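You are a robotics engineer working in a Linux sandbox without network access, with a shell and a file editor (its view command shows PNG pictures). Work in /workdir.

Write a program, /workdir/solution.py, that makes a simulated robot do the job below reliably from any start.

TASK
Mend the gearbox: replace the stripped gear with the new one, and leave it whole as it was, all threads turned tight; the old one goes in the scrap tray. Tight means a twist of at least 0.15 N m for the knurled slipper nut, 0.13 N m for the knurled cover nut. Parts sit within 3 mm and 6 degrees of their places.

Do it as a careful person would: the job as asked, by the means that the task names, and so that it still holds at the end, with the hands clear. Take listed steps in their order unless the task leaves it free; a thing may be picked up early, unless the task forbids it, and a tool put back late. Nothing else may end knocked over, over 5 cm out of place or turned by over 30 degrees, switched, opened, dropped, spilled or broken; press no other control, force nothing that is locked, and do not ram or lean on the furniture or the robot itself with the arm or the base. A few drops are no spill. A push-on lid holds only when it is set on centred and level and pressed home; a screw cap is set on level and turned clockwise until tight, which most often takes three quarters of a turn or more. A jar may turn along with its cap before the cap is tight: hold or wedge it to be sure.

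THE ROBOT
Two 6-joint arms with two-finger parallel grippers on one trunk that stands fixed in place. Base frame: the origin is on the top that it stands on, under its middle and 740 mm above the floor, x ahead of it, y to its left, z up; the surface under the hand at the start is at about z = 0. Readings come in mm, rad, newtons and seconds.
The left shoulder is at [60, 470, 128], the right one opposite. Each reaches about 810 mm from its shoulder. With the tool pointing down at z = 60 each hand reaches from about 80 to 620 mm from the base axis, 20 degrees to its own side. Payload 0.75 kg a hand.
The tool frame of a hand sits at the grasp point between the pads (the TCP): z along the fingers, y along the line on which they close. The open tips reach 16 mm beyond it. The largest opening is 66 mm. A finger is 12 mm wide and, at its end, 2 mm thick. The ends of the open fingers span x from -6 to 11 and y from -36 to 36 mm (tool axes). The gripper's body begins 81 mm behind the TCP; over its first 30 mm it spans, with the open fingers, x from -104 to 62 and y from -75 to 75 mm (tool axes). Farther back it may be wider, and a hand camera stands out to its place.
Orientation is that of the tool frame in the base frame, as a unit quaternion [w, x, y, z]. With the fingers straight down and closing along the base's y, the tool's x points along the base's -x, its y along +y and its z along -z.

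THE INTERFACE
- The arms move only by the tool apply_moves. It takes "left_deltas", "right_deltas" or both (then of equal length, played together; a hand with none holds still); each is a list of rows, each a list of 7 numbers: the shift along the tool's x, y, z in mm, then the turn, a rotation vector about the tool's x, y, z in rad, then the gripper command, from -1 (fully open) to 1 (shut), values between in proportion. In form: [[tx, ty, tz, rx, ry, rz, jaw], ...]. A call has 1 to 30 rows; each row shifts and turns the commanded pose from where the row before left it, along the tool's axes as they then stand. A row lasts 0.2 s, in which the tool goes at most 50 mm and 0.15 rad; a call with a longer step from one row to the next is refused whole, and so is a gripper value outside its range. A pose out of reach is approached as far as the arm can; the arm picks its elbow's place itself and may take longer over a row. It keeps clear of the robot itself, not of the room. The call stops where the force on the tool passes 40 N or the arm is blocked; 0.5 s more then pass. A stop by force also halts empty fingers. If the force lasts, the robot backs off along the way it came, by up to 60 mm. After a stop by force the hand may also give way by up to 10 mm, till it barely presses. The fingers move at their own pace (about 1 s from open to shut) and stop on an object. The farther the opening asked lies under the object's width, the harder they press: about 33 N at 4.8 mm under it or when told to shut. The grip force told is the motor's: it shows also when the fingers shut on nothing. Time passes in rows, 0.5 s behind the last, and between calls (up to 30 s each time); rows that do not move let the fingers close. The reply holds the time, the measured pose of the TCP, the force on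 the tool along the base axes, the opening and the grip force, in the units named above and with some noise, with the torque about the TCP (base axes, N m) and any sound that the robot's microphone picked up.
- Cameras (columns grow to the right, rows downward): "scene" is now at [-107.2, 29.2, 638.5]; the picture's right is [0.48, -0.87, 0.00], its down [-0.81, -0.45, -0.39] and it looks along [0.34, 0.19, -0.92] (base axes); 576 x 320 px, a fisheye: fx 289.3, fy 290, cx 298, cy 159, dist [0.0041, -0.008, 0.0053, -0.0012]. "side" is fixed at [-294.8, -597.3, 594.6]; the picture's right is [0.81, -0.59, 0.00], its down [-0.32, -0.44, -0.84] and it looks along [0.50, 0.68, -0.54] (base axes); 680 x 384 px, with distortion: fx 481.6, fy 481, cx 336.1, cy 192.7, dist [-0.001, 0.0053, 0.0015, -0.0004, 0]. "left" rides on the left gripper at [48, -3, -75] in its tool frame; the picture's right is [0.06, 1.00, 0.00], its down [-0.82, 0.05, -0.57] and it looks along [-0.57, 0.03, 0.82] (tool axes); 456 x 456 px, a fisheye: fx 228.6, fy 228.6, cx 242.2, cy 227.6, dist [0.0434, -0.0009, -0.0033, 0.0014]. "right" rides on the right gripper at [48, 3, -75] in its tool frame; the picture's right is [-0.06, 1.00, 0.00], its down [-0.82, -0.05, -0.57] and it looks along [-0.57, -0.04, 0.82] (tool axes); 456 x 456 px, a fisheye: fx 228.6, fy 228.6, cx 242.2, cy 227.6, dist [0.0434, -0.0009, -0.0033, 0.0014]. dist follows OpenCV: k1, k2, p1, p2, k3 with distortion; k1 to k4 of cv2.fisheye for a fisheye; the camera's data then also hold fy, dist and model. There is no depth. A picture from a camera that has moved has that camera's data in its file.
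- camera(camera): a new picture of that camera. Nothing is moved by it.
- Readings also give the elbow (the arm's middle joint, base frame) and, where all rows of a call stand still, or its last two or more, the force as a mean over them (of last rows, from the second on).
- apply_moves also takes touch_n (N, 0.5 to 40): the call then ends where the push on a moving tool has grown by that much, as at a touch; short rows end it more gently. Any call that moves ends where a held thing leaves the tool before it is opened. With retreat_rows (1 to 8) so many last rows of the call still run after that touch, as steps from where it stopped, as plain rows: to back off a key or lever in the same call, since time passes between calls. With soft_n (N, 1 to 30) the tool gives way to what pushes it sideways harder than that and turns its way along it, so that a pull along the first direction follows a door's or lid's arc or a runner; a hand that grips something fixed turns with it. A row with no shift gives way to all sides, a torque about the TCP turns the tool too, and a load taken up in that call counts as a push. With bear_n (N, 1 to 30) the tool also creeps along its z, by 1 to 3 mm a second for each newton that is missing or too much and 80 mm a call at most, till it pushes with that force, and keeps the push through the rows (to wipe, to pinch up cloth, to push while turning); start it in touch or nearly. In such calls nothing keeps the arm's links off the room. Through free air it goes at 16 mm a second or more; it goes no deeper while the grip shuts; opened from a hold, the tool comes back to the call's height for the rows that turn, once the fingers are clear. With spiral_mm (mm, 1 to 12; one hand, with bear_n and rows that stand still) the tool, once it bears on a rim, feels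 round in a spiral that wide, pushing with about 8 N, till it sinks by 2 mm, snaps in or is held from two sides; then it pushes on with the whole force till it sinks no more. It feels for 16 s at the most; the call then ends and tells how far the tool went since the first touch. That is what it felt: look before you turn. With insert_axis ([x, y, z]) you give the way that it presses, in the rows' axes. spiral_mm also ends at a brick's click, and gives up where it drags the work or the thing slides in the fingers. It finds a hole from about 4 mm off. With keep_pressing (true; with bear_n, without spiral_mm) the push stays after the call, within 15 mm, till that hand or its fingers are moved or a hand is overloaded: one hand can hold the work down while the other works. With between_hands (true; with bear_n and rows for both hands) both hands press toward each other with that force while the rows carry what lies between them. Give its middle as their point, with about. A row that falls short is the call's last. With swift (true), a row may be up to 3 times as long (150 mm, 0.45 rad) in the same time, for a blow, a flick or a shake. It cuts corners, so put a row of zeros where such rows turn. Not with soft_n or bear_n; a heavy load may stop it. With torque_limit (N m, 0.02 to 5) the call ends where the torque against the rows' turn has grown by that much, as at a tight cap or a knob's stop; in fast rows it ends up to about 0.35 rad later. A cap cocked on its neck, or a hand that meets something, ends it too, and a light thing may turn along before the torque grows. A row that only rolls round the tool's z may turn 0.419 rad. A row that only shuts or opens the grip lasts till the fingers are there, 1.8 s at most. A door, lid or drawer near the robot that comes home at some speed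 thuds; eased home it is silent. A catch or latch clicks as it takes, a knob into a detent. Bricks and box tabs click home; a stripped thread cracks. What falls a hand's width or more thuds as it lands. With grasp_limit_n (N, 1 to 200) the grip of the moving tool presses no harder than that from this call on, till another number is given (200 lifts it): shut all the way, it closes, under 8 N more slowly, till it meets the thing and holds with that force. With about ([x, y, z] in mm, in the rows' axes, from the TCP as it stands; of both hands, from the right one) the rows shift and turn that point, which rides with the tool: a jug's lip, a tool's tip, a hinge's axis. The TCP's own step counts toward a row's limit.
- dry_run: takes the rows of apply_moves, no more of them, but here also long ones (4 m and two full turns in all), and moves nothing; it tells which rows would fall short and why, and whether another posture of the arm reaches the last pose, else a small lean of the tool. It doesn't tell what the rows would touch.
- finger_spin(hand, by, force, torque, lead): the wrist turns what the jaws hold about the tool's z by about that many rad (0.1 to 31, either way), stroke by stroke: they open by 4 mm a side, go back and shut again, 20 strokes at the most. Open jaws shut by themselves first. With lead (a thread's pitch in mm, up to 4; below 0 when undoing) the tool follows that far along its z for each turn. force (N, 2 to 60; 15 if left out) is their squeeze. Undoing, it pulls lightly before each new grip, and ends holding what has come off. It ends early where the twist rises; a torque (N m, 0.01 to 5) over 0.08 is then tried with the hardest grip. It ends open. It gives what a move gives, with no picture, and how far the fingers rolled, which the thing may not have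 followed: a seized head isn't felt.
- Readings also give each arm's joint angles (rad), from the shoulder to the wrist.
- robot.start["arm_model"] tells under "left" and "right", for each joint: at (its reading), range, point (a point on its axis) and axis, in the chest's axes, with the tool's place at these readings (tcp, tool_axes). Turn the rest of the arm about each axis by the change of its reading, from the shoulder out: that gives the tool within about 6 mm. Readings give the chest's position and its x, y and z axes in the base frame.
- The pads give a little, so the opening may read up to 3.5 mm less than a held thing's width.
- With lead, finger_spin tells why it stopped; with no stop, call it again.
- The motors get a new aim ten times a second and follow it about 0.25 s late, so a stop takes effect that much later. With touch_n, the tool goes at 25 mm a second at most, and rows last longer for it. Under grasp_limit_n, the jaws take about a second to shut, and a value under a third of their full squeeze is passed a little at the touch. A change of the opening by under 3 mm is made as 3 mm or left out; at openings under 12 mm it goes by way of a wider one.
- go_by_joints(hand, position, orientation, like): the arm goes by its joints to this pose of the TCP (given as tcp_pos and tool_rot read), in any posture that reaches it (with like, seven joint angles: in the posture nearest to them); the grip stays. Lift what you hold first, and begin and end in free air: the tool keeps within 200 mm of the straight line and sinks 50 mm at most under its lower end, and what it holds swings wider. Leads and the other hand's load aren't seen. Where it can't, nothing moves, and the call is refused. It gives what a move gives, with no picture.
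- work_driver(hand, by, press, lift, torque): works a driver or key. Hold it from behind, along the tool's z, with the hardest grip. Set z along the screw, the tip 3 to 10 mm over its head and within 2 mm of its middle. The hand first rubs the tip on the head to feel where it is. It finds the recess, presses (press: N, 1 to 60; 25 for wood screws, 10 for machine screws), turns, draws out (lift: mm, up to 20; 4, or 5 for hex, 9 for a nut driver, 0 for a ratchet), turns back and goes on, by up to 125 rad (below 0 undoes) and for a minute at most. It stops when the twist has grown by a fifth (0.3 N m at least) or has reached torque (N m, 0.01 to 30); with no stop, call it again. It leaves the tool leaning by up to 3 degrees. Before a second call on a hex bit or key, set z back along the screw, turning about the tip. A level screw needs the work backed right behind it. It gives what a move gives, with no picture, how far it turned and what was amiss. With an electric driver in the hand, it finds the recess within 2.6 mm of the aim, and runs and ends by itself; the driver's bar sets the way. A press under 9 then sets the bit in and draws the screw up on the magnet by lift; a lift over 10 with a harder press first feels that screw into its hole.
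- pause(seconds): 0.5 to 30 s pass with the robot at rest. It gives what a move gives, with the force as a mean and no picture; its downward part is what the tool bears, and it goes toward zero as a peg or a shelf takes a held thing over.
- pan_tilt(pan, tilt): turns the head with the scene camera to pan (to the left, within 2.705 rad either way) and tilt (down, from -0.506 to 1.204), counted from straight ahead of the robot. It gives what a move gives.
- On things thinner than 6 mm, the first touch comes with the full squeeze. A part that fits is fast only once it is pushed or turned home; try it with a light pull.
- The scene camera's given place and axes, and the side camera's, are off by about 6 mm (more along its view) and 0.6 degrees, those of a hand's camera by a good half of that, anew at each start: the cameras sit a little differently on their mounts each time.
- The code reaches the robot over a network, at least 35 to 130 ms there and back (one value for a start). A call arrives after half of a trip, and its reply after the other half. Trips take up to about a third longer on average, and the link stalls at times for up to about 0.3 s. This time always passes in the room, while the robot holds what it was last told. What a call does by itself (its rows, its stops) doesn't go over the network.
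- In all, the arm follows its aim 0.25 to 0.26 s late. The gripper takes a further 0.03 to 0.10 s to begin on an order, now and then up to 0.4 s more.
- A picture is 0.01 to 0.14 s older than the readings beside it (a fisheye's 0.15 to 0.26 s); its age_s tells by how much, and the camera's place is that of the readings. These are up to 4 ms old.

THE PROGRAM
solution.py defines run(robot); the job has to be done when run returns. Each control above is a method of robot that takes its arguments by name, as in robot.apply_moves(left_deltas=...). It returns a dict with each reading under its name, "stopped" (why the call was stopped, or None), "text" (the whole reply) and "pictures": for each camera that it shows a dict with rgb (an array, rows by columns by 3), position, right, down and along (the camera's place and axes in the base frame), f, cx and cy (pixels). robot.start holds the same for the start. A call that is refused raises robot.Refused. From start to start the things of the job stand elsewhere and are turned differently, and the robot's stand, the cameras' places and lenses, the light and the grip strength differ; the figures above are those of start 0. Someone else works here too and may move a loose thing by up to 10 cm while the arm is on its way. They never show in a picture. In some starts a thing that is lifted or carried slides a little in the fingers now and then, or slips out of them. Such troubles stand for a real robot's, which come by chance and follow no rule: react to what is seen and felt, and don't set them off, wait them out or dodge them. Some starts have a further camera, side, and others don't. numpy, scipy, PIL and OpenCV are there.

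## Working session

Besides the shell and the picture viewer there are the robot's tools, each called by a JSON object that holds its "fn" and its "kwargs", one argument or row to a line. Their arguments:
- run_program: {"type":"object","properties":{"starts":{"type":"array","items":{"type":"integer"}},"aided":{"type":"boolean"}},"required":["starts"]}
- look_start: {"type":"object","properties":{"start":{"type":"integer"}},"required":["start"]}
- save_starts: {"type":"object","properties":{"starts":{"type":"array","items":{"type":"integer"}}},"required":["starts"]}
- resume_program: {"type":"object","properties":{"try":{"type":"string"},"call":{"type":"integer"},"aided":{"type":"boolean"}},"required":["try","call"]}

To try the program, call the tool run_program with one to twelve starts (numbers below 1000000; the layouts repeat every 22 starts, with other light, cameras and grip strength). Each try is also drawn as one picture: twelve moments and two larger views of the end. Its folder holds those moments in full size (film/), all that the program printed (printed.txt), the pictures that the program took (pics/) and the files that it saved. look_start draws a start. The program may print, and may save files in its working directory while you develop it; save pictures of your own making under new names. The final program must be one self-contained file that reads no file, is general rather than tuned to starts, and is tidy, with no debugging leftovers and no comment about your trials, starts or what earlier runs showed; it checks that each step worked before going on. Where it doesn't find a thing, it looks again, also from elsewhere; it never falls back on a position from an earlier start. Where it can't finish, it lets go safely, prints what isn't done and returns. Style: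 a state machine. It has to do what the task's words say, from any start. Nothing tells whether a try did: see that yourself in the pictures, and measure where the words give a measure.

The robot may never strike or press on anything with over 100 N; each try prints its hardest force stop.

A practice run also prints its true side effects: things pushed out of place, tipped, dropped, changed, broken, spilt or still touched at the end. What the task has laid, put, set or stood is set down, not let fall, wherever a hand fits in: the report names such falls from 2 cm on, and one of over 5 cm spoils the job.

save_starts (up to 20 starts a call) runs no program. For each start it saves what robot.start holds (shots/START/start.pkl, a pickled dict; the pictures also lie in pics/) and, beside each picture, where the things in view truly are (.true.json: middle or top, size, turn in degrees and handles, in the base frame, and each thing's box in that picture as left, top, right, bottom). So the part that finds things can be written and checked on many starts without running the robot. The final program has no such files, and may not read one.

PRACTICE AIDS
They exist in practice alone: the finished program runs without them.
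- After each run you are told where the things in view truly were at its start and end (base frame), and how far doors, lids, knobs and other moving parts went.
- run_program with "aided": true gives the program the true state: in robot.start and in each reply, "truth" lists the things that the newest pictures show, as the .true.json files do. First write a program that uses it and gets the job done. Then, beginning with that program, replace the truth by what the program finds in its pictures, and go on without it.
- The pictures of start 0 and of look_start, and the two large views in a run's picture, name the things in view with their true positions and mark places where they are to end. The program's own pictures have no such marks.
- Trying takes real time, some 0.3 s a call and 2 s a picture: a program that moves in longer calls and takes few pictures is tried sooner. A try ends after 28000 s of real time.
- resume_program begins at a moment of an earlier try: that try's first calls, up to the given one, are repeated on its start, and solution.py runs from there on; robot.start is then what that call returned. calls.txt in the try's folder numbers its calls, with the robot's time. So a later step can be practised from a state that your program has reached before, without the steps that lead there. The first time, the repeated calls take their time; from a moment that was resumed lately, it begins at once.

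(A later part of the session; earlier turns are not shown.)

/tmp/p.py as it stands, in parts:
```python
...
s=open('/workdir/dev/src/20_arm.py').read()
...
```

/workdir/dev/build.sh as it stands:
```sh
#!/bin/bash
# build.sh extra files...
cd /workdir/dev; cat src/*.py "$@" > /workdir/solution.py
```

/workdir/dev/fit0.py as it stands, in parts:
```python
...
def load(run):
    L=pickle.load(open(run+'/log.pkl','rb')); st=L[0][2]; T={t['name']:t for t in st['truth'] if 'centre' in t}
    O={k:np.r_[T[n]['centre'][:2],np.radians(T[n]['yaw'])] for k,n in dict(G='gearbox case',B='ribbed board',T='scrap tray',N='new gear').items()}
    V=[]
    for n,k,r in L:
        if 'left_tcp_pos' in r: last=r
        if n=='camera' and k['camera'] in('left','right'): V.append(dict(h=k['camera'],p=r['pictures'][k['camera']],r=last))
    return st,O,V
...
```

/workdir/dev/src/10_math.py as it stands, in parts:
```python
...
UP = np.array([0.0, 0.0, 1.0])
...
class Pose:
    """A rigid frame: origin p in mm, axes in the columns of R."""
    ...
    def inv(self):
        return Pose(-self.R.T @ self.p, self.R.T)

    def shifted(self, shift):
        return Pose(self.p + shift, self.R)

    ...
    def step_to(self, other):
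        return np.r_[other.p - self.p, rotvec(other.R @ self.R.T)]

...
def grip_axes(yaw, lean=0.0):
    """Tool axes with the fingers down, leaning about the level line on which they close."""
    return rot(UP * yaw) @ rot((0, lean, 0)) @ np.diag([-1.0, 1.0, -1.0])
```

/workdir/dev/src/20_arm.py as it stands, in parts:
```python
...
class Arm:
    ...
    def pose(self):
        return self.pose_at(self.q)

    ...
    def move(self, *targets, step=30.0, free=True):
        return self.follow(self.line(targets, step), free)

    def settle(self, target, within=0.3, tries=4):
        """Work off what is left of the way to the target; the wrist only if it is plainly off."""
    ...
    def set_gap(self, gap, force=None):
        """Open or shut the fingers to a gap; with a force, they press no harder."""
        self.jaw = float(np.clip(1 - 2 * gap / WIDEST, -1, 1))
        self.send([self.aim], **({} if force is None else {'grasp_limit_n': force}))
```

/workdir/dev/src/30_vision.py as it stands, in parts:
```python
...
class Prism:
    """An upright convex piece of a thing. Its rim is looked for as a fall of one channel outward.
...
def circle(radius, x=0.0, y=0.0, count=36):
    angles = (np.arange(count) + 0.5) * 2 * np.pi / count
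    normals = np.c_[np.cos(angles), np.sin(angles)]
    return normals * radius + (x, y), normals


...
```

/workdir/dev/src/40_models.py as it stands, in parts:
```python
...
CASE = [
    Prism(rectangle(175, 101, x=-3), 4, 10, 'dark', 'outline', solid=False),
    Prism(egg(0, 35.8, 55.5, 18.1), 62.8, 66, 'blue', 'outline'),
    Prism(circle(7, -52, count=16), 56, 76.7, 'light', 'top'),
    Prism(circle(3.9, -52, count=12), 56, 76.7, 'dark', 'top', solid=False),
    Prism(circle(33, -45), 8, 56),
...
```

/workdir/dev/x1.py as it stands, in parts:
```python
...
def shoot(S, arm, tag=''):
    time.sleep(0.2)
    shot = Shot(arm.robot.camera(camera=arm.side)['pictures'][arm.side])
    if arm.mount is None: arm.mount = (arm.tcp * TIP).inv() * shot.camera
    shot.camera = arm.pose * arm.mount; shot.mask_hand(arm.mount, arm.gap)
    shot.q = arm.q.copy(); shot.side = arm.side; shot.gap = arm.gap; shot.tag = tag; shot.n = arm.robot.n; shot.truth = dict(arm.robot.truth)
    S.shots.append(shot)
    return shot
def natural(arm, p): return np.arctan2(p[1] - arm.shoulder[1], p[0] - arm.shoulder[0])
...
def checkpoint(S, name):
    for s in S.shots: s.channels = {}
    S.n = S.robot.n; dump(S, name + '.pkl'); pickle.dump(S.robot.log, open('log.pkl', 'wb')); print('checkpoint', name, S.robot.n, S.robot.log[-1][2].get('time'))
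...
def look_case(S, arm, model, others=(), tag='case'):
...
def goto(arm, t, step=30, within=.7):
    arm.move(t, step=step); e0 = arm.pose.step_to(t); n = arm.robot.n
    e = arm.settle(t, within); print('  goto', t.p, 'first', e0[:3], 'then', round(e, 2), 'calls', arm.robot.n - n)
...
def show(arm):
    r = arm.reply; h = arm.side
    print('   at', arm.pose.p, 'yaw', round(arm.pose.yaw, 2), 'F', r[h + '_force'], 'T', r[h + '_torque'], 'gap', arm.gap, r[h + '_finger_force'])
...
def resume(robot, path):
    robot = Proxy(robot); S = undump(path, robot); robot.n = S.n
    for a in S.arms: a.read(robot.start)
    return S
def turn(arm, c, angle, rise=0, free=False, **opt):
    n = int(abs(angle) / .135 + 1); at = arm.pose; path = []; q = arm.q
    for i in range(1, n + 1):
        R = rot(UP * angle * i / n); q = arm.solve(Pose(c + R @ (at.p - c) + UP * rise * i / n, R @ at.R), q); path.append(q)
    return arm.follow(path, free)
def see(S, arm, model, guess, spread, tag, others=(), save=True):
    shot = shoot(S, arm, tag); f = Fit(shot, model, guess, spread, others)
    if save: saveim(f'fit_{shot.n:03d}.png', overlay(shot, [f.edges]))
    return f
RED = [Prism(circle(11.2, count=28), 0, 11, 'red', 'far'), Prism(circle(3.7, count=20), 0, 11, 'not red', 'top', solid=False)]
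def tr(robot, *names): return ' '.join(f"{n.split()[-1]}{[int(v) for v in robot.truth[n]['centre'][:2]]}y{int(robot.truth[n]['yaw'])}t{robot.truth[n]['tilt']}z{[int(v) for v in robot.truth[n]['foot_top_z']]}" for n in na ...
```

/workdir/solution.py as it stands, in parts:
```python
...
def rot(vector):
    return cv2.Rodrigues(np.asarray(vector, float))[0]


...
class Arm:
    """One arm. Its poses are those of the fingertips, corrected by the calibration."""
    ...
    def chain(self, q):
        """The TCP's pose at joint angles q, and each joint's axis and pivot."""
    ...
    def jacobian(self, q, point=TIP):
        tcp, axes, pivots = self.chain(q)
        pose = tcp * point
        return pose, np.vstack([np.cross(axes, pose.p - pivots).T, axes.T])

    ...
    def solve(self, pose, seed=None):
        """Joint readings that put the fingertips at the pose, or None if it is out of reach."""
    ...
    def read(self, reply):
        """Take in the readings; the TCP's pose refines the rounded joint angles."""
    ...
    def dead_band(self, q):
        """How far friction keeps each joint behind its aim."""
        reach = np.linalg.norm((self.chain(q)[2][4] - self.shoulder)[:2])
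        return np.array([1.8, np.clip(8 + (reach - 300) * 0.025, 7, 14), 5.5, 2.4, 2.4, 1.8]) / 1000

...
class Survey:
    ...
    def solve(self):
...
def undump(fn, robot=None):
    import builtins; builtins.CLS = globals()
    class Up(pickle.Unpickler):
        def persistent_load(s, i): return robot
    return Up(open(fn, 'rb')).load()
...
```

View /tmp/a.png

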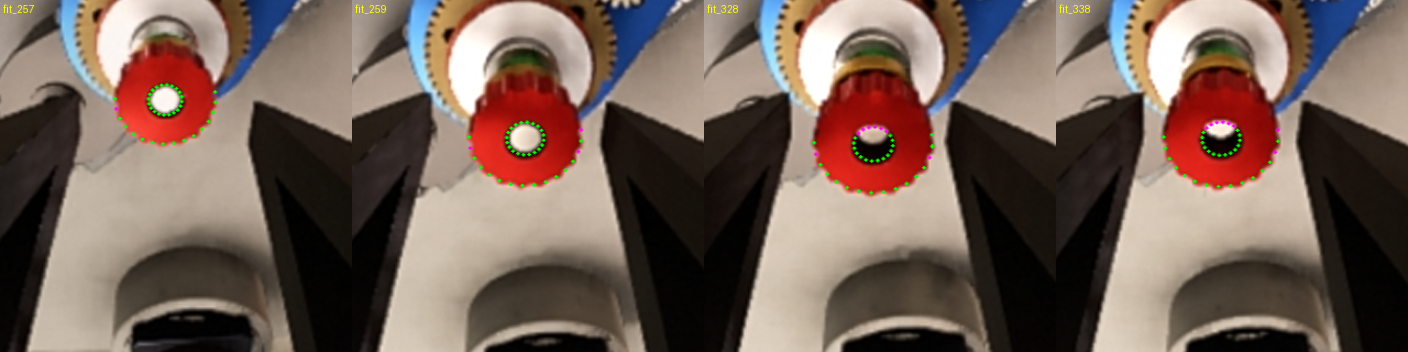

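View /tmp/s.png

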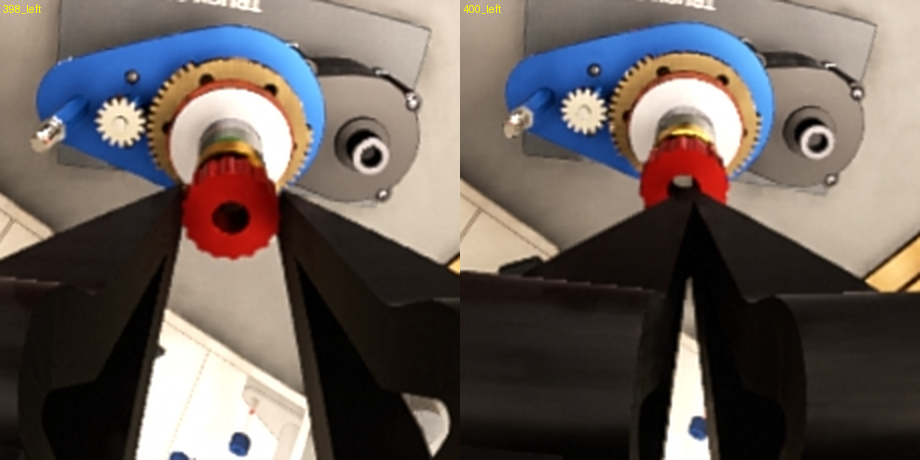

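```bash
cd /workdir/dev; cat >> x1.py <<'EOF'
def park(S, a, name, xy, floor, depth, R=None):
    """depth: tips over the part's foot"""
    R = grip_axes(natural(a, xy)) if R is None else R
    a.move(Pose([*a.pose.p[:2], 165], a.pose.R), Pose([*xy, 165], R), Pose([*xy, floor + depth + 25], R)); shoot(S, a, name + ' held')
    a.move(Pose([*xy, floor + depth + 5], R), step=6)
    a.move(Pose([*a.pose.p[:2], floor + depth - 1.5], R), step=2, free=False); show(a); t0 = tr(S.robot, name)
    a.set_gap(min(66, a.gap + 14)); a.move(a.pose.shifted(UP * 25)); shoot(S, a, name + ' parked'); print('parked', tr(S.robot, name))
    a.move(Pose([*a.pose.p[:2], 165], a.pose.R))
def pull(S, a, name, ztip, width, force=20, R=None):
    G = S.places['case']; R = grip_axes(G.yaw) if R is None else R
    a.set_gap(min(66, width + 14)); a.move(Pose(G((0, 0, 165)), R), Pose(G((0, 0, max(ztip + 18, 125))) + R[:, 0] * 1.5, R)); look_case(S, a, CASE + STACK, tag=name + ' before'); G = S.places['case']
    goto(a, Pose(G((0, 0, ztip)) + R[:, 0] * 1.5, R), 6, 1.0); shoot(S, a, name + ' at'); a.set_gap(0, force); show(a); p = a.pose
    a.move(p.shifted(UP * 8), step=3, free=False); show(a); shoot(S, a, name + ' lifted'); print(tr(S.robot, name))
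    a.move(Pose([*p.p[:2], 150], p.R), step=5, free=False); show(a); shoot(S, a, name + ' off'); print(tr(S.robot, name, 'gearbox case'))
STACK = [Prism(circle(28), 74, 84), Prism(circle(11.5), 84, 132), Prism(circle(20.5), 84, 94), Prism(circle(5, 56), 66, 106), Prism(circle(9, 35), 66, 84)]
EOF
cat > m.py <<'EOF'
def run(robot):
    S = resume(robot, '/workdir/runs/017_start21/off2.pkl'); robot = S.robot; a, r = S.arms
    G = S.places['case']; y0 = natural(a, G.p) - 2; R = grip_axes(y0); SP = 4.0
    nut = Pose(G((0, 0, 128.2)))
    a.set_gap(36); turn(a, nut.p, -4, 0, free=True)
    a.move(Pose(nut.p + UP * 3 + R[:, 0] * 1.5, R), step=6)
    for i in range(4):
        f = see(S, a, RED, nut, [4, 4, .3, .002, .002, .002], 'red'); nut = Pose([*f.pose.p[:2], nut.p[2]])
        t = Pose(nut.p + UP * 3 + R[:, 0] * 1.5, R); e = a.pose.step_to(t)[:3]; e2 = a.settle(t, 1.3, 2)
        a.set_gap(0, 25); p0 = a.pose.p
        c = np.r_[nut.p[:2], p0[2]]; held = a.pose.inv()(c)
        turn(a, c, SP, SP / 6.28 * 1.25); p1 = a.pose(held); T = a.reply['left_torque'][2]; shoot(S, a, 'turned')
        print(i, robot.n, f.good, 'miss', e, round(e2, 1), 'mv', p1 - c, 'T', T, a.reply['left_force'], a.gap, tr(robot, 'knurled slipper nut', 'spring collar', 'stripped gear'))
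        if i == 3: break
        a.set_gap(33); nut = nut.shifted(UP * SP / 6.28 * 1.25)
        turn(a, nut.p, -SP, nut.p[2] + 3 - a.pose.p[2], free=True)
    a.move(a.pose.shifted(UP * 4), step=2, free=False); show(a); shoot(S, a, 'off'); print(tr(robot, 'knurled slipper nut'))
    if robot.truth['knurled slipper nut']['foot_top_z'][0] < 133: return
    a.move(a.pose.shifted(UP * 20), step=4, free=False); shoot(S, a, 'off'); print(tr(robot, 'knurled slipper nut', 'spring collar', 'slipper spring', 'gearbox case'))
    checkpoint(S, 'redoff')
    park(S, a, 'knurled slipper nut', (275, 175), 0, 3)
    pull(S, a, 'spring collar', 115.5, 20)
    park(S, a, 'spring collar', (275, 125), 0, 1.5)
    checkpoint(S, 'collaroff')
EOF
./build.sh devlib.py x1.py m.py
```

```text
(no output)
```

{"fn": "resume_program", "kwargs": {
  "try": "017_start21",
  "call": 348,
  "aided": true
}}

```text
start 21: the program ran to its end; ended at 812 s after 73 calls; force stops 0; side effects: none; picture: runs/018_start21/film.png
truly, at the start (base frame, mm): gearbox case middle [206.0, 8.0, 65.0], turned -52.0 degrees; new gear middle [174.0, 315.0, 12.0], turned -87.0 degrees; clutch cover middle [219.0, -9.0, 102.0], turned -52.0 degrees; knurled cover nut middle [242.0, -38.0, 105.0], turned -52.0 degrees; scrap tray top [156.0, -211.0, 4.0], turned -112.0 degrees; leaflet middle [431.0, 18.0, 133.0], turned -88.0 degrees; scrap tray middle [156.0, -211.0, 14.0], turned -112.0 degrees; ribbed board middle [177.0, 267.0, 7.0], turned -87.0 degrees
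truly, at the end (base frame, mm): gearbox case middle [204.0, 5.0, 65.0], turned -54.0 degrees; new gear middle [174.0, 315.0, 12.0], turned -87.0 degrees; friction disc middle [206.0, 3.0, 88.0], turned -54.0 degrees; pressure plate middle [206.0, 3.0, 96.0], turned -54.0 degrees; slipper spring middle [206.0, 2.0, 108.0], turned -54.0 degrees; spring collar middle [272.0, 123.0, 4.0], turned -52.0 degrees; clutch cover middle [297.0, 264.0, 36.0], turned -55.0 degrees; knurled slipper nut middle [278.0, 172.0, 6.0], turned -53.0 degrees; knurled cover nut middle [279.0, -151.0, 7.0], turned -19.0 degrees; stripped gear middle [206.0, 3.0, 80.0], turned -54.0 degrees; scrap tray top [156.0, -211.0, 4.0], turned -112.0 degrees; leaflet middle [433.0, 16.0, 133.0], turned -88.0 degrees; ribbed board middle [177.0, 267.0, 7.0], turned -87.0 degrees; scrap tray middle [156.0, -211.0, 14.0], turned -112.0 degrees
0 358 28 miss [0.01 0.3  1.32] 0.7 mv [0.63 0.13 1.79] T -0.02 [2.2, -6.8, -0.5] 22.0 nut[206, 2]y75t1z[130, 141] collar[206, 3]y-54t0z[114, 121] gear[206, 3]y-54t0z[74, 86]
1 368 30 miss [ 1.13  1.29 -1.95] 2.6 mv [-0.68 -0.54  0.23] T 0.02 [-0.3, -0.7, 2.5] 21.6 nut[206, 3]y-56t1z[128, 140] collar[206, 3]y-54t0z[114, 121] gear[206, 3]y-54t0z[74, 86]
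2 377 22 miss [-0.22  1.54  1.91] 0.6 mv [-1.69 -0.49  0.34] T 0.03 [2.7, -10.2, 0.3] 21.6 nut[206, 2]y173t1z[129, 140] collar[206, 3]y-54t0z[114, 121] gear[206, 3]y-54t0z[74, 86]
3 387 20 miss [-1.04 -0.79 -0.4 ] 1.3 mv [-2.09 -0.5   0.4 ] T 0.0 [1.5, -9.0, 1.2] 22.0 nut[206, 3]y42t1z[129, 140] collar[206, 3]y-54t0z[114, 121] gear[206, 3]y-54t0z[74, 86]
   at [206.69   0.46 140.53] yaw -2.42 F [-1.4, 2.5, -4.5] T [-0.21, -0.02, 0.01] gap 22.0 25.2
nut[206, 2]y42t1z[136, 148]
nut[207, 1]y42t1z[155, 167] collar[206, 3]y-54t0z[114, 121] spring[206, 2]y-54t0z[101, 114] case[204, 5]y-54t0z[0, 131]
checkpoint redoff 391 None
   at [276.01 173.1    3.97] yaw 2.2 F [0.1, -1.1, 11.9] T [0.31, 0.14, -0.05] gap 22.0 25.3
parked nut[278, 172]y-53t0z[0, 11]
look left [ 1.17 -0.12 -1.84 -0.  ] z -2.44 tilt 0.44 104 113
  goto [206.67   2.36 113.06] first [0.7  0.17 6.94] then 0.63 calls 4
   at [207.1    1.19 114.46] yaw 2.21 F [1.0, -5.9, 0.3] T [0.2, 0.16, 0.03] gap 19.2 18.6
   at [207.42   1.13 123.05] yaw 2.2 F [0.4, -0.2, -5.3] T [-0.2, -0.02, -0.01] gap 19.2 18.5
collar[206, 2]y-54t0z[123, 130]
   at [207.35   0.86 151.44] yaw 2.2 F [0.6, -1.9, -4.4] T [-0.2, -0.15, -0.03] gap 19.2 18.5
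collar[206, 2]y-54t0z[151, 158] case[204, 5]y-54t0z[0, 131]
   at [271.13 123.01   0.29] yaw 2.13 F [-0.1, 0.0, 1.6] T [0.08, 0.1, 0.01] gap 19.2 18.5
parked collar[272, 123]y-52t0z[0, 7]
checkpoint collaroff 421 811.7
```

```bash
cd /workdir/runs/018_start21; cat /workdir/dev/rep.py; python3 - <<'EOF'
import pickle,numpy as np
L=pickle.load(open('log.pkl','rb'))
for i,(n,k,r) in enumerate(L):
    if i<42: continue
    if n=='apply_moves': print(i+348,len(k['left_deltas']), r['time'], r['left_tcp_pos'], r['left_force'], r['left_torque'], r['left_finger_gap'], np.sum(np.array(k['left_deltas'])[:,:3],0).round(1), [l for l in r['text'].split('\n') if not l.startswith(('left','right','chest','head','time'))])
    else: print(n)
EOF
```

```text
import sys,pickle; sys.path.insert(0,'/workdir')
import solution as s, numpy as np
def replay(run,h):
    L=pickle.load(open(run+'/log.pkl','rb'))
    class R: start=L[0][2]
    a=s.Arm(R,h); a.offset*=0; sent=a.sent; out=[]
    def ik(T,q):
        q=q.copy()
        for _ in range(20):
            at,J=a.jacobian(q,s.Pose()); q+=np.linalg.solve(J,at.step_to(T))
        return q
    for i,(n,k,r) in enumerate(L):
        if n=='apply_moves' and h+'_deltas' in k:
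            for w in k[h+'_deltas']: sent=sent*s.Pose(w[:3],s.rot(w[3:6]))
            a.read(r); out.append((i,len(k[h+'_deltas']),ik(sent,a.q),a.q.copy(),a.pose.p,r))
    return a,out
if __name__=='__main__':
    a,o=replay(sys.argv[1],sys.argv[2]); last=None
    for i,n,aim,q,p,r in o:
        if last and i>=int(sys.argv[3]): print(i,n,'daim',np.round((aim-last[0])*1e3,1),'dq',np.round((q-last[1])*1e3,1),'lag',np.round((aim-q)*1e3,1),p,r['time'])
        last=(aim,q)
390 8 766.9 [206.3, -4.9, 177.9] [-2.5, 11.4, -3.9] [-0.18, -0.11, 0.03] 22.0 [  0.2  -1.8 -10.7] []
camera
392 22 772.2 [275.7, 168.2, 45.4] [1.3, -0.7, 3.7] [0.18, 0.12, 0.04] 22.0 [-44.3 151.4 135.2] []
camera
394 7 774.5 [277.1, 166.4, 27.4] [-0.4, 0.7, 3.0] [0.1, 0.13, 0.03] 22.0 [-1.5 -0.9 19.8] []
395 8 776.7 [278.2, 164.8, 21.6] [0.1, -1.1, 11.9] [0.31, 0.14, -0.05] 22.0 [0.2 0.  7.6] []
396 1 777.7 [278.6, 164.9, 19.8] [0.4, -1.2, 4.4] [0.22, 0.05, -0.05] 36.0 [0. 0. 0.] []
397 4 779.0 [279.1, 164.7, 46.1] [1.3, -0.9, -5.1] [-0.14, -0.14, -0.04] 36.0 [ -7.5   2.4 -35.7] []
camera
399 8 781.5 [282.2, 166.0, 180.1] [0.9, -2.1, -5.1] [-0.13, -0.19, -0.03] 36.0 [  -2.8    8.5 -137.2] []
400 1 782.3 [282.3, 165.8, 181.6] [3.1, -5.6, -0.2] [0.16, 0.18, 0.01] 32.8 [0. 0. 0.] []
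401 12 785.3 [205.4, -4.8, 159.8] [0.9, -4.7, 3.1] [0.17, 0.15, 0.01] 32.8 [ -98.8 -159.7   25.3] []
camera
403 8 787.8 [204.6, -6.0, 124.3] [0.7, -0.5, 3.3] [0.14, 0.14, 0.02] 32.8 [ 0.7 -1.6 41.2] []
404 3 789.0 [205.1, -4.8, 125.0] [1.3, -5.4, -2.4] [-0.14, -0.17, -0.01] 32.8 [ -0.1   2.7 -17. ] []
405 3 790.2 [205.2, -5.0, 128.4] [1.2, -5.0, -3.4] [-0.17, 0.07, -0.01] 32.8 [-0.3 -0.4 -3.3] []
406 3 791.4 [205.1, -4.9, 130.5] [2.7, -7.1, -1.9] [0.12, 0.12, 0.01] 32.8 [-0.4  0.  -1.5] []
407 3 792.6 [205.2, -5.2, 130.9] [1.1, -0.6, -2.7] [0.12, 0.16, 0.0] 32.8 [-2.4 -0.9  2.4] []
camera
409 1 794.5 [205.8, -6.8, 132.7] [1.0, -5.9, 0.3] [0.2, 0.16, 0.03] 19.2 [0. 0. 0.] []
410 6 796.2 [206.1, -6.8, 141.2] [0.4, -0.2, -5.3] [-0.2, -0.02, -0.01] 19.2 [ -1.5   0.4 -15.9] []
camera
412 9 799.0 [206.1, -6.9, 169.7] [0.6, -1.9, -4.4] [-0.2, -0.15, -0.03] 19.2 [ -1.2   1.3 -27.5] []
camera
414 14 802.7 [279.8, 116.9, 47.8] [0.5, -0.3, 2.7] [0.13, 0.17, 0.0] 19.2 [ 74.2 118.2 138.9] []
camera
416 7 805.0 [273.8, 115.7, 22.7] [-1.2, 2.8, 2.5] [0.15, 0.13, 0.05] 19.2 [ 2.  -6.2 23.1] []
417 6 806.7 [271.9, 114.3, 18.1] [-0.1, 0.0, 1.6] [0.08, 0.1, 0.01] 19.2 [ 0.4 -1.3  5.5] []
418 1 807.8 [273.4, 115.6, 16.8] [3.7, -2.9, 5.2] [0.2, 0.26, 0.0] 32.8 [0. 0. 0.] []
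419 4 809.2 [270.0, 116.0, 42.3] [1.4, -2.2, -3.7] [0.12, -0.01, -0.04] 32.8 [ -5.5   2.2 -35.4] []
camera
421 8 811.7 [267.3, 113.4, 184.3] [3.6, -6.0, -0.1] [0.2, 0.04, -0.04] 32.8 [  -2.3    4.3 -140.9] []
```

```bash
cd /workdir; cat > dev/rep2.py <<'EOF'
import sys,pickle; sys.path.insert(0,'/workdir')
import solution as s, numpy as np
np.set_printoptions(linewidth=220,suppress=True,precision=1)
st=pickle.load(open('/workdir/shots/21/start.pkl','rb'))
def replay(run,h):
    L=pickle.load(open(run+'/log.pkl','rb'))
    class R: start=st
    a=s.Arm(R,h); a.read(L[0][2]); sent=a.tcp; out=[]
    def ik(T,q):
        q=q.copy()
        for _ in range(20):
            at,J=a.jacobian(q,s.Pose()); q+=np.linalg.solve(J,at.step_to(T))
        return q
    return a,L,ik
if __name__=='__main__':
    h=sys.argv[2]; a,L,ik=replay(sys.argv[1],h)
    kp=np.array([65,125,155,40,40,40.])
    prev=None
    for i,(n,k,r) in enumerate(L):
        if n!='apply_moves' or h+'_deltas' not in k: continue
        a.read(r); _,J=a.jacobian(a.q,s.Pose()); J=J.copy(); J[:3]/=1000
        tau=-J.T@np.r_[r.get(h+'_mean force',r[h+'_force']),r[h+'_torque']]
        cmd=a.chain(a.q+tau/kp)[0]
        if prev is not None and i>=int(sys.argv[3]):
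            T=prev
            for w in k[h+'_deltas']: T=T*s.Pose(w[:3],s.rot(w[3:6]))
            d=np.array(k[h+'_deltas'])
            print(i,len(d),'asked',T.p-prev.p,'err',cmd.p-T.p,'rot',T.step_to(cmd)[3:]*1e3,'tau',tau.round(2),'first',d[0,:3])
        prev=cmd
EOF
python3 dev/rep2.py runs/018_start21 left 20 | cut -c1-200
```

```text
21 1 asked [0. 0. 0.] err [ 3.3 -8.9 11.4] rot [-54.9 -15.6  -0.2] tau [ 0.1 -0.3 -1.9 -0.  -1.6 -0. ] first [0. 0. 0.]
22 30 asked [-0.2 -1.   2.2] err [ 3.2  7.5 -4.8] rot [31.9  8.6 16.7] tau [-0.3 -0.  -0.7 -0.1 -0.5  0. ] first [-0.4  1.9 -8.5]
23 3 asked [0. 0. 0.] err [-3.4 -2.3  1. ] rot [-7.6  2.1 -7.2] tau [ 0.  -0.2 -0.9  0.1 -0.6  0. ] first [0. 0. 0.]
25 4 asked [-0.1  4.  11.3] err [ -4.8  20.8 -20.2] rot [128.8  37.    1.7] tau [-0.1  0.5  3.6 -0.1  2.7 -0. ] first [ -0.4  -3.6 -11.4]
26 1 asked [0. 0. 0.] err [ 0.3 -5.1  5.1] rot [-30.4  -7.5  -2.4] tau [ 0.  -0.2  2.4 -0.1  2.1  0. ] first [0. 0. 0.]
27 30 asked [3.  0.1 1. ] err [ 2.2  3.6 -4.4] rot [32.   5.3 -4. ] tau [-0.7  0.3  3.2 -0.1  2.5  0. ] first [0.2 1.7 8.9]
28 3 asked [0. 0. 0.] err [-1.8 -4.7  3.9] rot [-24.8  -5.4   0.6] tau [-0.3 -0.2  2.2 -0.1  1.9 -0. ] first [0. 0. 0.]
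30 1 asked [0. 0. 0.] err [-0.2  4.4 -2.8] rot [14.9  3.7  6.6] tau [-0.3  0.2  3.2 -0.1  2.6  0. ] first [0. 0. 0.]
31 30 asked [-1.2  0.6 -0.3] err [-0.2 -0.1  1.3] rot [ 2.2 -4.3  3.4] tau [-0.1 -0.1  3.  -0.1  2.6 -0. ] first [ 3.4 -1.4  9.3]
32 3 asked [0. 0. 0.] err [-1.  -0.8  0.6] rot [-4.1  0.4 -3.2] tau [ 0.  -0.1  2.9 -0.   2.5 -0.1] first [0. 0. 0.]
34 3 asked [-1.6 -2.1 -9.9] err [  6.4 -25.8  22.3] rot [-159.   -40.8   -3.7] tau [ 0.1 -0.8 -2.5  0.1 -1.6 -0. ] first [-1.4  3.   9.7]
35 3 asked [1.3 1.9 4.2] err [-4.2  8.  -9.3] rot [60.9 16.1 -3.7] tau [ 0.1 -0.5 -0.5 -0.  -0.1 -0. ] first [ 1.3 -1.8 -4.2]
36 1 asked [0. 0. 0.] err [-0.5  0.4 -2.5] rot [ 6.5  3.2 -1.2] tau [ 0.1 -0.  -0.3  0.  -0.1 -0.1] first [0. 0. 0.]
37 30 asked [2.7 2.  5.9] err [ -2.4  13.8 -10.6] rot [80.3 20.6 -1.5] tau [-0.2 -0.1  2.5  0.   2.2 -0. ] first [-2.   1.9  4.1]
38 3 asked [0. 0. 0.] err [ 2.9 -0.8  0.8] rot [-6.9 -6.4  4.8] tau [-0.5 -0.1  2.2 -0.1  1.9  0. ] first [0. 0. 0.]
40 4 asked [-2.  -2.4  6.9] err [  3.  -14.3  15. ] rot [-86.3 -21.5   2. ] tau [-0.  -1.9 -1.6 -0.1 -0.3 -0. ] first [ 2.7 -0.4 -5. ]
42 8 asked [ 0.2 -1.1 10.8] err [  1.6 -11.5   9.9] rot [-73.5 -19.3  -9.5] tau [ 0.2 -1.2 -3.3  0.  -2.2 -0. ] first [-0.  -0.7 -7.4]
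44 22 asked [  74.9  161.1 -146.8] err [-9.6 28.1 -2.3] rot [77.9 25.   5.2] tau [ 0.   1.   0.8 -0.  -0.1 -0. ] first [ 0.2 -1.5 -4.4]
46 7 asked [  0.9  -1.7 -19.8] err [ 2.6 -4.2  4.4] rot [-11.7  -6.4   1.8] tau [ 0.1  0.7 -0.1 -0.  -0.5 -0. ] first [-0.4  0.1  4.9]
47 8 asked [ 0.3  0.1 -7.6] err [ -1.9   7.3 -11.4] rot [36.4 20.3  5.3] tau [-0.4  3.9  2.1 -0.  -0.5  0.1] first [-0.   0.4  1. ]
48 1 asked [0. 0. 0.] err [ 0.  -1.5  4.8] rot [-11.1  -4.7  -1.8] tau [-0.2  2.   1.5  0.1  0.   0.1] first [0. 0. 0.]
49 4 asked [ 4.9 -5.7 35.7] err [-1.  -0.6  5.4] rot [-8.  -2.6 -3.5] tau [-0.1 -1.7 -0.8  0.   0.3  0. ] first [ -7.5   2.4 -35.7]
51 8 asked [  1.4   3.4 137.5] err [ 0.4  1.4 -4.4] rot [8.6 4.2 3.3] tau [-0.2 -1.5 -0.6 -0.   0.6  0. ] first [ -0.7   1.5 -27.8]
52 1 asked [0. 0. 0.] err [-1.2  1.5 -1.8] rot [ 8.   3.1 -2.1] tau [-0.1 -1.1  0.4 -0.1  0.7 -0. ] first [0. 0. 0.]
53 12 asked [ -79.5 -169.7  -30.5] err [ 1.9  1.5 -1.2] rot [24.3 -4.6 -2.4] tau [ 0.1  1.   1.8 -0.   0.9 -0. ] first [-15.9 -22.7   5.4]
55 8 asked [ -0.1   1.  -41.2] err [ 0.8 -6.9  4.8] rot [-30.1 -13.9   4.3] tau [ 0.1  1.6  1.2 -0.   0.1 -0. ] first [-0.   0.5 18.4]
56 3 asked [ 1.6  1.  17.1] err [-1.9  3.7 -3.1] rot [28.3 13.7  1.6] tau [-0.1 -1.4  0.3  0.1  1.1  0. ] first [ -0.1   2.7 -17. ]
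57 3 asked [-0.3 -0.5  3.3] err [ 1.3  2.  -0.4] rot [ 9.8 -1.9 -2.4] tau [-0.1 -1.4  0.6 -0.1  1.3  0. ] first [-0.3 -0.4 -3.3]
58 3 asked [ 0.2 -0.4  1.5] err [-1.6  2.5 -2. ] rot [14.   6.   0.9] tau [-0.  -1.   1.3 -0.1  1.5 -0. ] first [-0.4  0.  -1.5]
59 3 asked [ 0.6 -2.4 -2.4] err [ 2.5 -7.5  8. ] rot [-54.6 -16.9  -1.7] tau [-0.  -1.4 -0.6 -0.1  0.1  0. ] first [-2.4 -0.9  2.4]
61 1 asked [0. 0. 0.] err [-0.4 -2.1 -0.4] rot [-5.6 -0.4 -1.9] tau [ 0.1 -0.9 -0.4 -0.1 -0.  -0. ] first [0. 0. 0.]
62 6 asked [ 0.3 -0.5 15.9] err [1.4 0.7 1.1] rot [ 5.6 -1.   2.5] tau [-0.1 -2.5 -1.5 -0.1  0.1  0. ] first [ -1.3   0.3 -10.6]
64 9 asked [ 0.2  0.8 27.5] err [-0.6  2.8 -2.5] rot [13.5  5.1 -0.5] tau [-0.2 -2.1 -0.8 -0.   0.6  0. ] first [-0.3 -0.1 -5.1]
66 14 asked [  69.8  127.6 -136.3] err [ 1.2 -4.5 -0.2] rot [-21.9   1.4   2.1] tau [ 0.1  1.   0.9 -0.   0.   0. ] first [-1.5 -0.7 -2.2]
68 7 asked [ -5.4  -1.1 -23.4] err [ 1.9 -4.9  1.3] rot [-14.7  -6.7  -5.2] tau [ 0.1  0.7 -0.2 -0.  -0.5 -0. ] first [ 0.5 -2.7  5.7]
69 6 asked [-1.  -0.3 -5.5] err [-3.4  3.5 -2.5] rot [20.3 13.1  1.3] tau [ 0.1  1.2  0.8  0.  -0.  -0. ] first [ 0.2 -1.   2.2]
70 1 asked [0. 0. 0.] err [-3.1  5.3 -6.1] rot [20.1  8.5 -2. ] tau [0.3 2.1 2.1 0.1 0.3 0. ] first [0. 0. 0.]
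71 4 asked [ 3.5 -4.9 35.4] err [-0.2 -1.2  7. ] rot [-16.2  -8.7   8.6] tau [-0.1 -1.8 -0.4  0.1  0.4  0.1] first [ -5.5   2.2 -35.4]
73 8 asked [ -2.3   1.1 140.9] err [-1.5 -0.8 -0.4] rot [ 1.7  0.1 -6.3] tau [-0.1 -1.5 -0.2  0.   0.5  0.1] first [ -0.1  -1.5 -28.5]
```

```bash
cd /workdir; cat > dev/rep2.py <<'EOF'
import sys,pickle; sys.path.insert(0,'/workdir')
import solution as s, numpy as np
np.set_printoptions(linewidth=220,suppress=True,precision=1)
st=pickle.load(open('/workdir/shots/21/start.pkl','rb'))
def replay(run,h):
    L=pickle.load(open(run+'/log.pkl','rb'))
    class R: start=st
    a=s.Arm(R,h); a.read(L[0][2]); sent=a.tcp; out=[]
    def ik(T,q):
        q=q.copy()
        for _ in range(20):
            at,J=a.jacobian(q,s.Pose()); q+=np.linalg.solve(J,at.step_to(T))
        return q
    return a,L,ik
def table(run,h):
    a,L,ik=replay(run,h); kp=np.array([65,125,155]); prev=None; out=[]
    for i,(n,k,r) in enumerate(L):
        if n!='apply_moves' or h+'_deltas' not in k: continue
        a.read(r); _,J=a.jacobian(a.q,s.Pose((0,0,-200))); J=J[:3,:3]/1000
        tau=-J.T@np.array(r.get(h+'_mean force',r[h+'_force']))
        cmd=a.q+np.r_[tau/kp,0,0,0]
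        if prev is not None and not r['stopped']:
            T=a.chain(prev[0])[0]
            for w in k[h+'_deltas']: T=T*s.Pose(w[:3],s.rot(w[3:6]))
            aim=ik(T,a.q)
            out.append((i,np.array(k[h+'_deltas']),aim-prev[0],a.q-prev[1],cmd-aim,tau,h+'_mean force' in r))
        prev=cmd,a.q.copy()
    return out
if __name__=='__main__':
    for i,d,da,dq,err,tau,m in table(sys.argv[1],sys.argv[2]):
        if i>=int(sys.argv[3]): print(i,len(d),'daim',da*1e3,'dq',dq*1e3,'err',err*1e3,'tau',tau,'*'*m)
EOF
python3 dev/rep2.py runs/018_start21 left 40 | cut -c1-200
```

```text
40 4 daim [  6.3  -1.2 -21.   -2.6  16.1  -5.5] dq [  0.3  -0.2 -24.4  -0.3  23.9   0.3] err [ -0.9   4.9 -13.8   2.3   7.8   5.8] tau [-0.  -1.6 -1.3] *
42 8 daim [  0.3  26.9 -80.6  -0.3  78.5   0.3] dq [  0.1   7.3 -75.9  -1.3  70.4  -3.7] err [ 0.7  0.8  6.3 -1.  -8.1 -4. ] tau [ 0.   1.  -1.1] *
44 22 daim [ -323.   -282.7   914.1     3.1  -627.7 -1987.2] dq [ -323.9  -296.4   924.2     8.6  -638.9 -1990. ] err [ -1.3 -13.2  22.7   5.4 -11.2  -2.9] tau [-0.   1.   0.9] *
46 7 daim [  4.6  49.    7.9 -10.5 -47.6  10.9] dq [  2.7  48.9  -0.1  -8.8 -33.6  11.3] err [ -0.2   0.6 -11.4   1.8  14.    0.4] tau [0.1 1.1 0.3] *
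47 8 daim [ -4.   13.7  10.7   6.7 -27.8  -5.4] dq [ -0.7  15.    1.2   1.7 -19.2  -4.4] err [-3.3 27.2  5.  -5.   8.7  1. ] tau [-0.3  4.4  2.6] *
48 1 daim [-0.  0. -0.  0.  0. -0.] dq [ -1.8   2.2   4.1   1.4 -10.7  -2.8] err [  1.1 -16.9  -2.9   1.4 -10.7  -2.8] tau [-0.1  2.   1.5] *
49 4 daim [  0.2 -64.6 -48.4  -2.4  85.9  -1.9] dq [ -0.4 -49.  -33.4   1.9  84.   -4.8] err [  1.3 -17.1  -2.5   4.3  -1.8  -3. ] tau [-0.  -2.1 -1.2] *
51 8 daim [  -3.3 -159.8 -277.1   -2.2  437.5   -1. ] dq [  -3.6 -152.8 -275.4   -3.2  430.     1. ] err [-2.1  7.5  1.8 -0.9 -7.5  2. ] tau [-0.1 -2.  -1.2] *
52 1 daim [ 0. -0.  0. -0. -0.  0.] dq [ 0.1 -3.5 -0.6  0.  -0.6 -0. ] err [ 1.1 -1.1  5.4  0.  -0.6 -0. ] tau [-0.1 -1.7 -0.3] *
53 12 daim [ 331.3  423.6 -515.1    5.3   90.7  340.3] dq [ 328.2  418.9 -532.     1.1  100.7  336.9] err [-0.4  9.3 -9.5 -4.2 10.1 -3.4] tau [0.1 0.  0.9] *
55 8 daim [  0.6  48.9  56.9  -2.5 -65.3  -5.4] dq [  4.9  39.   54.6  -7.1 -63.9   5. ] err [ 3.4  1.4 -1.1 -4.6  1.4 10.3] tau [0.1 1.5 1.1] *
56 3 daim [ -6.3 -34.7   0.2   6.7   2.9  -4.2] dq [-5.  -1.6  0.   8.8  5.2 -5.4] err [  0.3   1.7 -12.1   2.    2.3  -1.2] tau [-0.  -2.5 -0.8] *
57 3 daim [ 1.6 -7.7  1.7 -1.7 -3.7  2.5] dq [-0.1 -6.7 -0.3 -0.2 -0.3 -1.5] err [-1.7 -0.4 -1.5  1.4  3.4 -4. ] tau [-0.  -2.6 -0.7] *
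58 3 daim [-0.1 -3.7  1.1 -0.2 -3.2 -1.5] dq [ 0.1 -4.6  0.4  0.  -0.2  0. ] err [ 1.1 -0.5  2.3  0.2  3.   1.5] tau [ 0.  -2.6 -0.2] *
59 3 daim [  0.1  14.  -15.4   0.    5.3   0. ] dq [-0.1 -0.5 -0.4  0.3 -1.  -0. ] err [-0.9 -5.7 12.1  0.3 -6.3 -0.1] tau [ 0.  -1.5 -0.7] *
61 1 daim [-0. -0.  0.  0. -0. -0.] dq [-0.2 -0.2 -5.4 -0.3 -2.   0.4] err [ 1.   4.3 -3.3 -0.3 -2.   0.4] tau [ 0.1 -0.9 -0.4] *
62 6 daim [ -0.3 -16.5 -25.7  -0.   24.2   0.4] dq [  0.2  -1.  -27.1  -1.8  30.1  -0.2] err [-1.6  1.2 -9.6 -1.8  5.9 -0.6] tau [-0.1 -2.7 -1.6] *
64 9 daim [ -1.7  -3.8 -85.6   2.4  89.4   1.9] dq [ -0.3  -7.5 -82.4   1.3  85.3  -0.4] err [-0.2 -3.3  5.1 -1.1 -4.1 -2.3] tau [-0.2 -2.6 -1.3] *
66 14 daim [-251.3 -147.8  715.9   -7.  -535.9 -331.2] dq [-259.8 -177.8  707.9    0.9 -539.2 -335.8] err [-4.7 -1.   6.3  7.9 -3.2 -4.6] tau [0.1 1.  0.9] *
68 7 daim [ 12.8  43.9  21.5  -1.8 -50.7  11.6] dq [ 13.2  49.4  18.6   0.3 -45.9   8. ] err [ 0.   7.5 -6.2  2.1  4.8 -3.6] tau [0.1 1.3 0.4] *
69 6 daim [  2.7   6.9  11.1  -1.1 -22.4   5.1] dq [  5.4   7.7   6.4  -0.1 -17.2   6. ] err [ 3.   0.9 -1.7  1.1  5.3  0.9] tau [0.1 1.3 0.8] *
70 1 daim [ 0. -0.  0. -0. -0.  0.] dq [-2.6  0.   5.5 -5.2 -8.6  0.9] err [ 1.8  3.8 11.3 -5.2 -8.6  0.9] tau [0.4 1.7 1.8] *
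71 4 daim [ -0.2 -62.8 -38.9  -0.5  75.3  -2.3] dq [  7.4 -50.  -20.9   0.2  73.3   7.1] err [  2.1 -18.3   1.4   0.6  -1.9   9.3] tau [ 0.  -2.2 -0.8] *
73 8 daim [   6.1 -149.  -281.2    2.3  431.2    1.9] dq [  11.1 -146.5 -288.7    2.   430.8    0.2] err [ 4.3  4.3 -6.6 -0.2 -0.4 -1.7] tau [-0.  -1.9 -0.7] *
```

```bash
cd /workdir; cat > dev/rep3.py <<'EOF'
import sys,pickle; sys.path.insert(0,'/workdir')
import solution as s, numpy as np
np.set_printoptions(linewidth=220,suppress=True,precision=1)
def replay(ck,run,side):
    S=s.undump(ck); a=S.arms[side]; h=a.side; sent=a.sent; out=[]; aim=a.aim
    L=pickle.load(open(run+'/log.pkl','rb'))
    def ik(T,q):
        q=q.copy()
        for _ in range(20):
            at,J=a.jacobian(q,s.Pose()); q+=np.linalg.solve(J,at.step_to(T))
        return q
    for i,(n,k,r) in enumerate(L):
        if n=='apply_moves' and h+'_deltas' in k:
            aims=[aim]
            for w in k[h+'_deltas']: sent=sent*s.Pose(w[:3],s.rot(w[3:6])); aims.append(ik(sent,aims[-1]))
            q0=a.q.copy(); a.read(r); aim=aims[-1]
            out.append((i,np.array(aims),q0,a.q.copy(),r))
            if r['stopped']: sent=a.tcp; aim=a.q.copy()
    return a,out
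if __name__=='__main__':
    a,o=replay(sys.argv[1],sys.argv[2],int(sys.argv[3]))
    for i,aims,q0,q,r in o:
        if i<int(sys.argv[4]): continue
        d=np.diff(aims,axis=0); lastway=[ (np.sign(c[np.abs(c)>2e-4][-1]) if (np.abs(c)>2e-4).any() else 0) for c in d.T]
        print(i,len(aims)-1,'daim',(aims[-1]-aims[0])*1e3,'lag',(aims[-1]-q)*1e3,''.join('-0+'[int(w)+1] for w in lastway),'db',a.dead_band(q)[1]*1e3//1,'z',r[a.side+'_tcp_pos'][2])
EOF
python3 dev/rep3.py runs/017_start21/off2.pkl runs/018_start21 0 40 | cut -c1-200
```

```text
40 4 daim [  6.3  -1.2 -21.   -2.7  16.1  -5.5] lag [  3.6 -23.5   9.6  -3.3 -10.4   0.1] +---+- db 12.0 z 158.8
42 8 daim [  0.3  26.  -79.   -0.3  77.7   0.2] lag [ 3.8 -4.8  6.5 -2.3 -3.   4.1] ++--++ db 12.0 z 177.9
44 22 daim [ -325.   -282.5   910.5     3.8  -625.  -1988.3] lag [ 2.7  9.1 -7.2 -7.1 10.9  5.8] -+++-- db 9.0 z 45.4
46 7 daim [  4.2  48.4   8.3 -10.7 -47.3  10.8] lag [ 4.3  8.6  1.1 -9.  -2.8  5.3] +++--+ db 9.0 z 27.4
47 8 daim [ -4.1  13.7  10.5   6.5 -27.8  -5.3] lag [  0.8   7.4  10.5  -4.2 -11.4   4.4] -+++-- db 9.0 z 21.6
48 1 daim [ 0. -0.  0. -0. -0.  0.] lag [ 2.7  5.2  6.4 -5.5 -0.8  7.3] 000000 db 9.0 z 19.8
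49 4 daim [  0.6 -64.6 -48.   -2.2  85.6  -2.1] lag [  3.7 -10.5  -8.2  -9.7   0.8  10.1] +---+- db 9.0 z 46.1
51 8 daim [  -0.4 -159.7 -277.3   -0.8  437.5   -2.2] lag [  6.9 -17.3 -10.1  -7.3   8.3   6.9] ----+- db 9.0 z 180.1
52 1 daim [0. 0. 0. 0. 0. 0.] lag [  6.8 -13.8  -9.5  -7.3   8.9   6.9] 000000 db 9.0 z 181.6
53 12 daim [ 329.   427.3 -517.1    6.1   91.1  337.3] lag [ 7.6 -5.3  5.4 -2.4 -0.8  7.2] +-++-+ db 12.0 z 159.8
55 8 daim [  0.3  49.1  56.6  -2.2 -65.1  -5.5] lag [ 3.   4.8  7.3  2.5 -2.  -3.2] +++--- db 12.0 z 124.3
56 3 daim [ -6.5 -34.8   0.3   6.9   2.8  -4.3] lag [  1.5 -28.4   7.7   0.6  -4.4  -2.1] --+++- db 12.0 z 125.0
57 3 daim [ 1.6 -7.7  1.7 -1.6 -3.7  2.5] lag [  3.2 -29.3   9.6  -0.8  -7.7   1.9] +-+--+ db 12.0 z 128.4
58 3 daim [-0.1 -3.7  1.1 -0.2 -3.2 -1.5] lag [  3.  -28.4  10.3  -1.1 -10.7   0.4] 0-+--- db 12.0 z 130.5
59 3 daim [  0.1  14.  -15.4   0.    5.3   0. ] lag [  3.3 -13.9  -4.7  -1.3  -4.4   0.4] 0+-0+0 db 12.0 z 130.9
61 1 daim [ 0.  0. -0.  0.  0. -0.] lag [  3.4 -13.6   0.7  -1.   -2.4   0. ] 000000 db 12.0 z 132.7
62 6 daim [ -0.3 -16.6 -25.5   0.   24.1   0.4] lag [  2.9 -29.3   2.3   0.8  -8.4   0.6] ---0++ db 12.0 z 141.2
64 9 daim [ -1.8  -4.8 -84.1   2.4  88.8   1.9] lag [  1.4 -26.5   0.6   1.9  -4.9   3. ] ---+++ db 12.0 z 169.7
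66 14 daim [-250.9 -145.7  713.8   -6.4 -535.3 -332.1] lag [10.3  5.6  6.4 -5.4 -1.   6.7] -++--- db 10.0 z 47.8
68 7 daim [ 12.6  44.   21.3  -2.  -50.7  11.7] lag [ 9.6  0.3  9.2 -7.7 -5.8 10.4] +++--+ db 10.0 z 22.7
69 6 daim [  2.7   7.   10.9  -1.3 -22.4   5.3] lag [  6.9  -0.4  13.8  -8.9 -11.1   9.7] +++--+ db 10.0 z 18.1
70 1 daim [ 0.  0.  0. -0. -0.  0.] lag [ 9.5 -0.4  8.3 -3.7 -2.5  8.8] 000000 db 10.0 z 16.8
71 4 daim [  0.  -63.1 -38.2  -0.5  74.9  -2.3] lag [  2.1 -13.5  -9.   -4.4  -0.9  -0.6] 0---+- db 10.0 z 42.3
73 8 daim [   7.4 -149.7 -279.8    2.8  430.4    1.4] lag [ -1.5 -16.7  -0.1  -3.6  -1.3   0.7] +--++- db 10.0 z 184.3
```

```bash
cd /workdir; cat > dev/rep4.py <<'EOF'
import sys,pickle; sys.path.insert(0,'/workdir'); sys.path.insert(0,'/workdir/dev')
import solution as s, numpy as np
from rep import replay
from rep3 import replay as rp
np.set_printoptions(linewidth=220,suppress=True,precision=2)
rows=[]
def add(a,o):
    for (i0,aims0,_,q0,r0),(i,aims,_,q,r) in zip(o,o[1:]):
        if r['stopped'] or r0['stopped'] or r[a.side+'_finger_force']>3 and abs(r[a.side+'_tcp_pos'][2]-135)<25: continue
        def way(aims):
            d=np.diff(aims[:,0]); d=d[np.abs(d)>2e-4]; return np.sign(d[-1]) if len(d) else 0
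        A0,A1=a.chain(aims[0])[0],a.chain(aims[-1])[0]; M0=a.chain(q0)[0]
        th=A0.step_to(M0)[3:]; dp=A1.p-A0.p
        def tang(aim,q,w):
            _,J=a.jacobian(q,s.Pose((0,0,-200))); t=J[:3,0]; n=np.linalg.norm(t)
            return t/n,(q[0]-aim[0]+w*.0015)*n
        t0,e0=tang(aims[0],q0,way(aims0)); t1,e1=tang(aims[-1],q,way(aims))
        rows.append((np.linalg.norm(dp),np.linalg.norm(A0.step_to(A1)[3:]),len(aims)-1,e1-e0*(t0@t1),np.cross(th,dp)@t1,dp@t1,t0@t1,e0))
for ck,run in (('012_start21/atnut','014_start21'),('014_start21/off2','015_start21'),('015_start21/coverup','016_start21'),('016_start21/open','017_start21'),('017_start21/off2','018_start21')):
    for side in (0,1): add(*rp('runs/'+ck+'.pkl','runs/'+run,side))
R=np.array(rows); print(len(R))
for lo,hi in ((0,.01),(.01,5),(5,15),(15,40),(40,100),(100,600)):
    for big in (0,1):
        m=(R[:,0]>=lo)&(R[:,0]<hi)&((R[:,1]>.3)==big)
        if m.sum()>2: print(lo,hi,'turn' if big else '',m.sum(),'sd',R[m,3].std().round(2),'pred sd',R[m,4].std().round(2),'corr',np.corrcoef(R[m,3],R[m,4])[0,1].round(2),'corr dp',np.corrcoef(R[m,3],R[m,5])[0,1].round(2),'corr e0',np.corrcoef(R[m,3],R[m,7])[0,1].round(2))
print(R[R[:,0]>40])
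EOF
python3 dev/rep4.py 2>&1 | grep -v Warn | head -60
```

```text
180
0 0.01  45 sd 0.71 pred sd 0.0 corr -0.12 corr dp 0.39 corr e0 -0.21
0.01 5  35 sd 0.74 pred sd 0.02 corr 0.04 corr dp -0.49 corr e0 -0.03
0.01 5 turn 5 sd 1.77 pred sd 0.0 corr -0.47 corr dp -0.6 corr e0 -0.42
5 15  32 sd 0.87 pred sd 0.06 corr 0.09 corr dp -0.24 corr e0 -0.36
5 15 turn 20 sd 1.06 pred sd 0.02 corr 0.05 corr dp -0.39 corr e0 0.03
15 40  17 sd 1.1 pred sd 0.15 corr 0.41 corr dp 0.38 corr e0 -0.53
15 40 turn 7 sd 0.98 pred sd 0.03 corr 0.1 corr dp -0.42 corr e0 -0.07
40 100  7 sd 1.53 pred sd 0.32 corr 0.38 corr dp -0.28 corr e0 -0.7
100 600  4 sd 2.08 pred sd 0.65 corr 0.6 corr dp 0.5 corr e0 0.08
100 600 turn 7 sd 1.74 pred sd 1.15 corr -0.09 corr dp 0.73 corr e0 -0.32
[[ 337.43    1.86   18.      4.52   -0.49  118.37    0.82    0.11]
 [  40.43    0.01    8.     -1.03   -0.37    4.44    1.      2.09]
 [ 184.04    1.92   22.     -0.63   -0.63  -91.98    0.98    7.72]
 [  61.84    0.02    5.     -1.15   -0.01    0.15    1.      6.63]
 [ 233.02    0.34   15.      1.7     2.01  -98.94    0.97    5.48]
 [ 190.42    1.07   20.      0.19   -1.33 -117.58    1.     -1.3 ]
 [  67.47    0.03    5.      1.73   -0.01   -1.93    1.      0.44]
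 [  70.2     0.01    6.     -2.35   -0.34    1.71    1.      2.17]
 [ 294.07    1.21   13.      1.29    0.12  154.29    0.85   -0.54]
 [  73.89    0.01    6.     -0.1     0.67   -0.94    1.      0.81]
 [  48.9     0.11    5.     -0.94   -0.02   34.47    1.      6.13]
 [  86.07    1.05   12.      1.36    0.38  -40.04    0.99    5.17]
 [ 228.79    0.92   12.     -0.76    1.76 -148.9     0.93    6.49]
 [ 230.45    1.69   22.     -0.45    0.2  -156.65    0.95   -1.15]
 [ 137.52    0.02    8.     -2.31   -1.06   -2.01    1.     -0.81]
 [ 189.86    0.03   12.     -0.58    0.26  123.15    0.95   -2.53]
 [  41.22    0.04    8.      2.24    0.08   -0.22    1.     -2.97]
 [ 199.28    0.12   14.     -3.44   -1.47 -124.5     0.97   -1.42]
 [ 140.96    0.02    8.      2.09   -0.55    2.17    1.     -0.86]]
```

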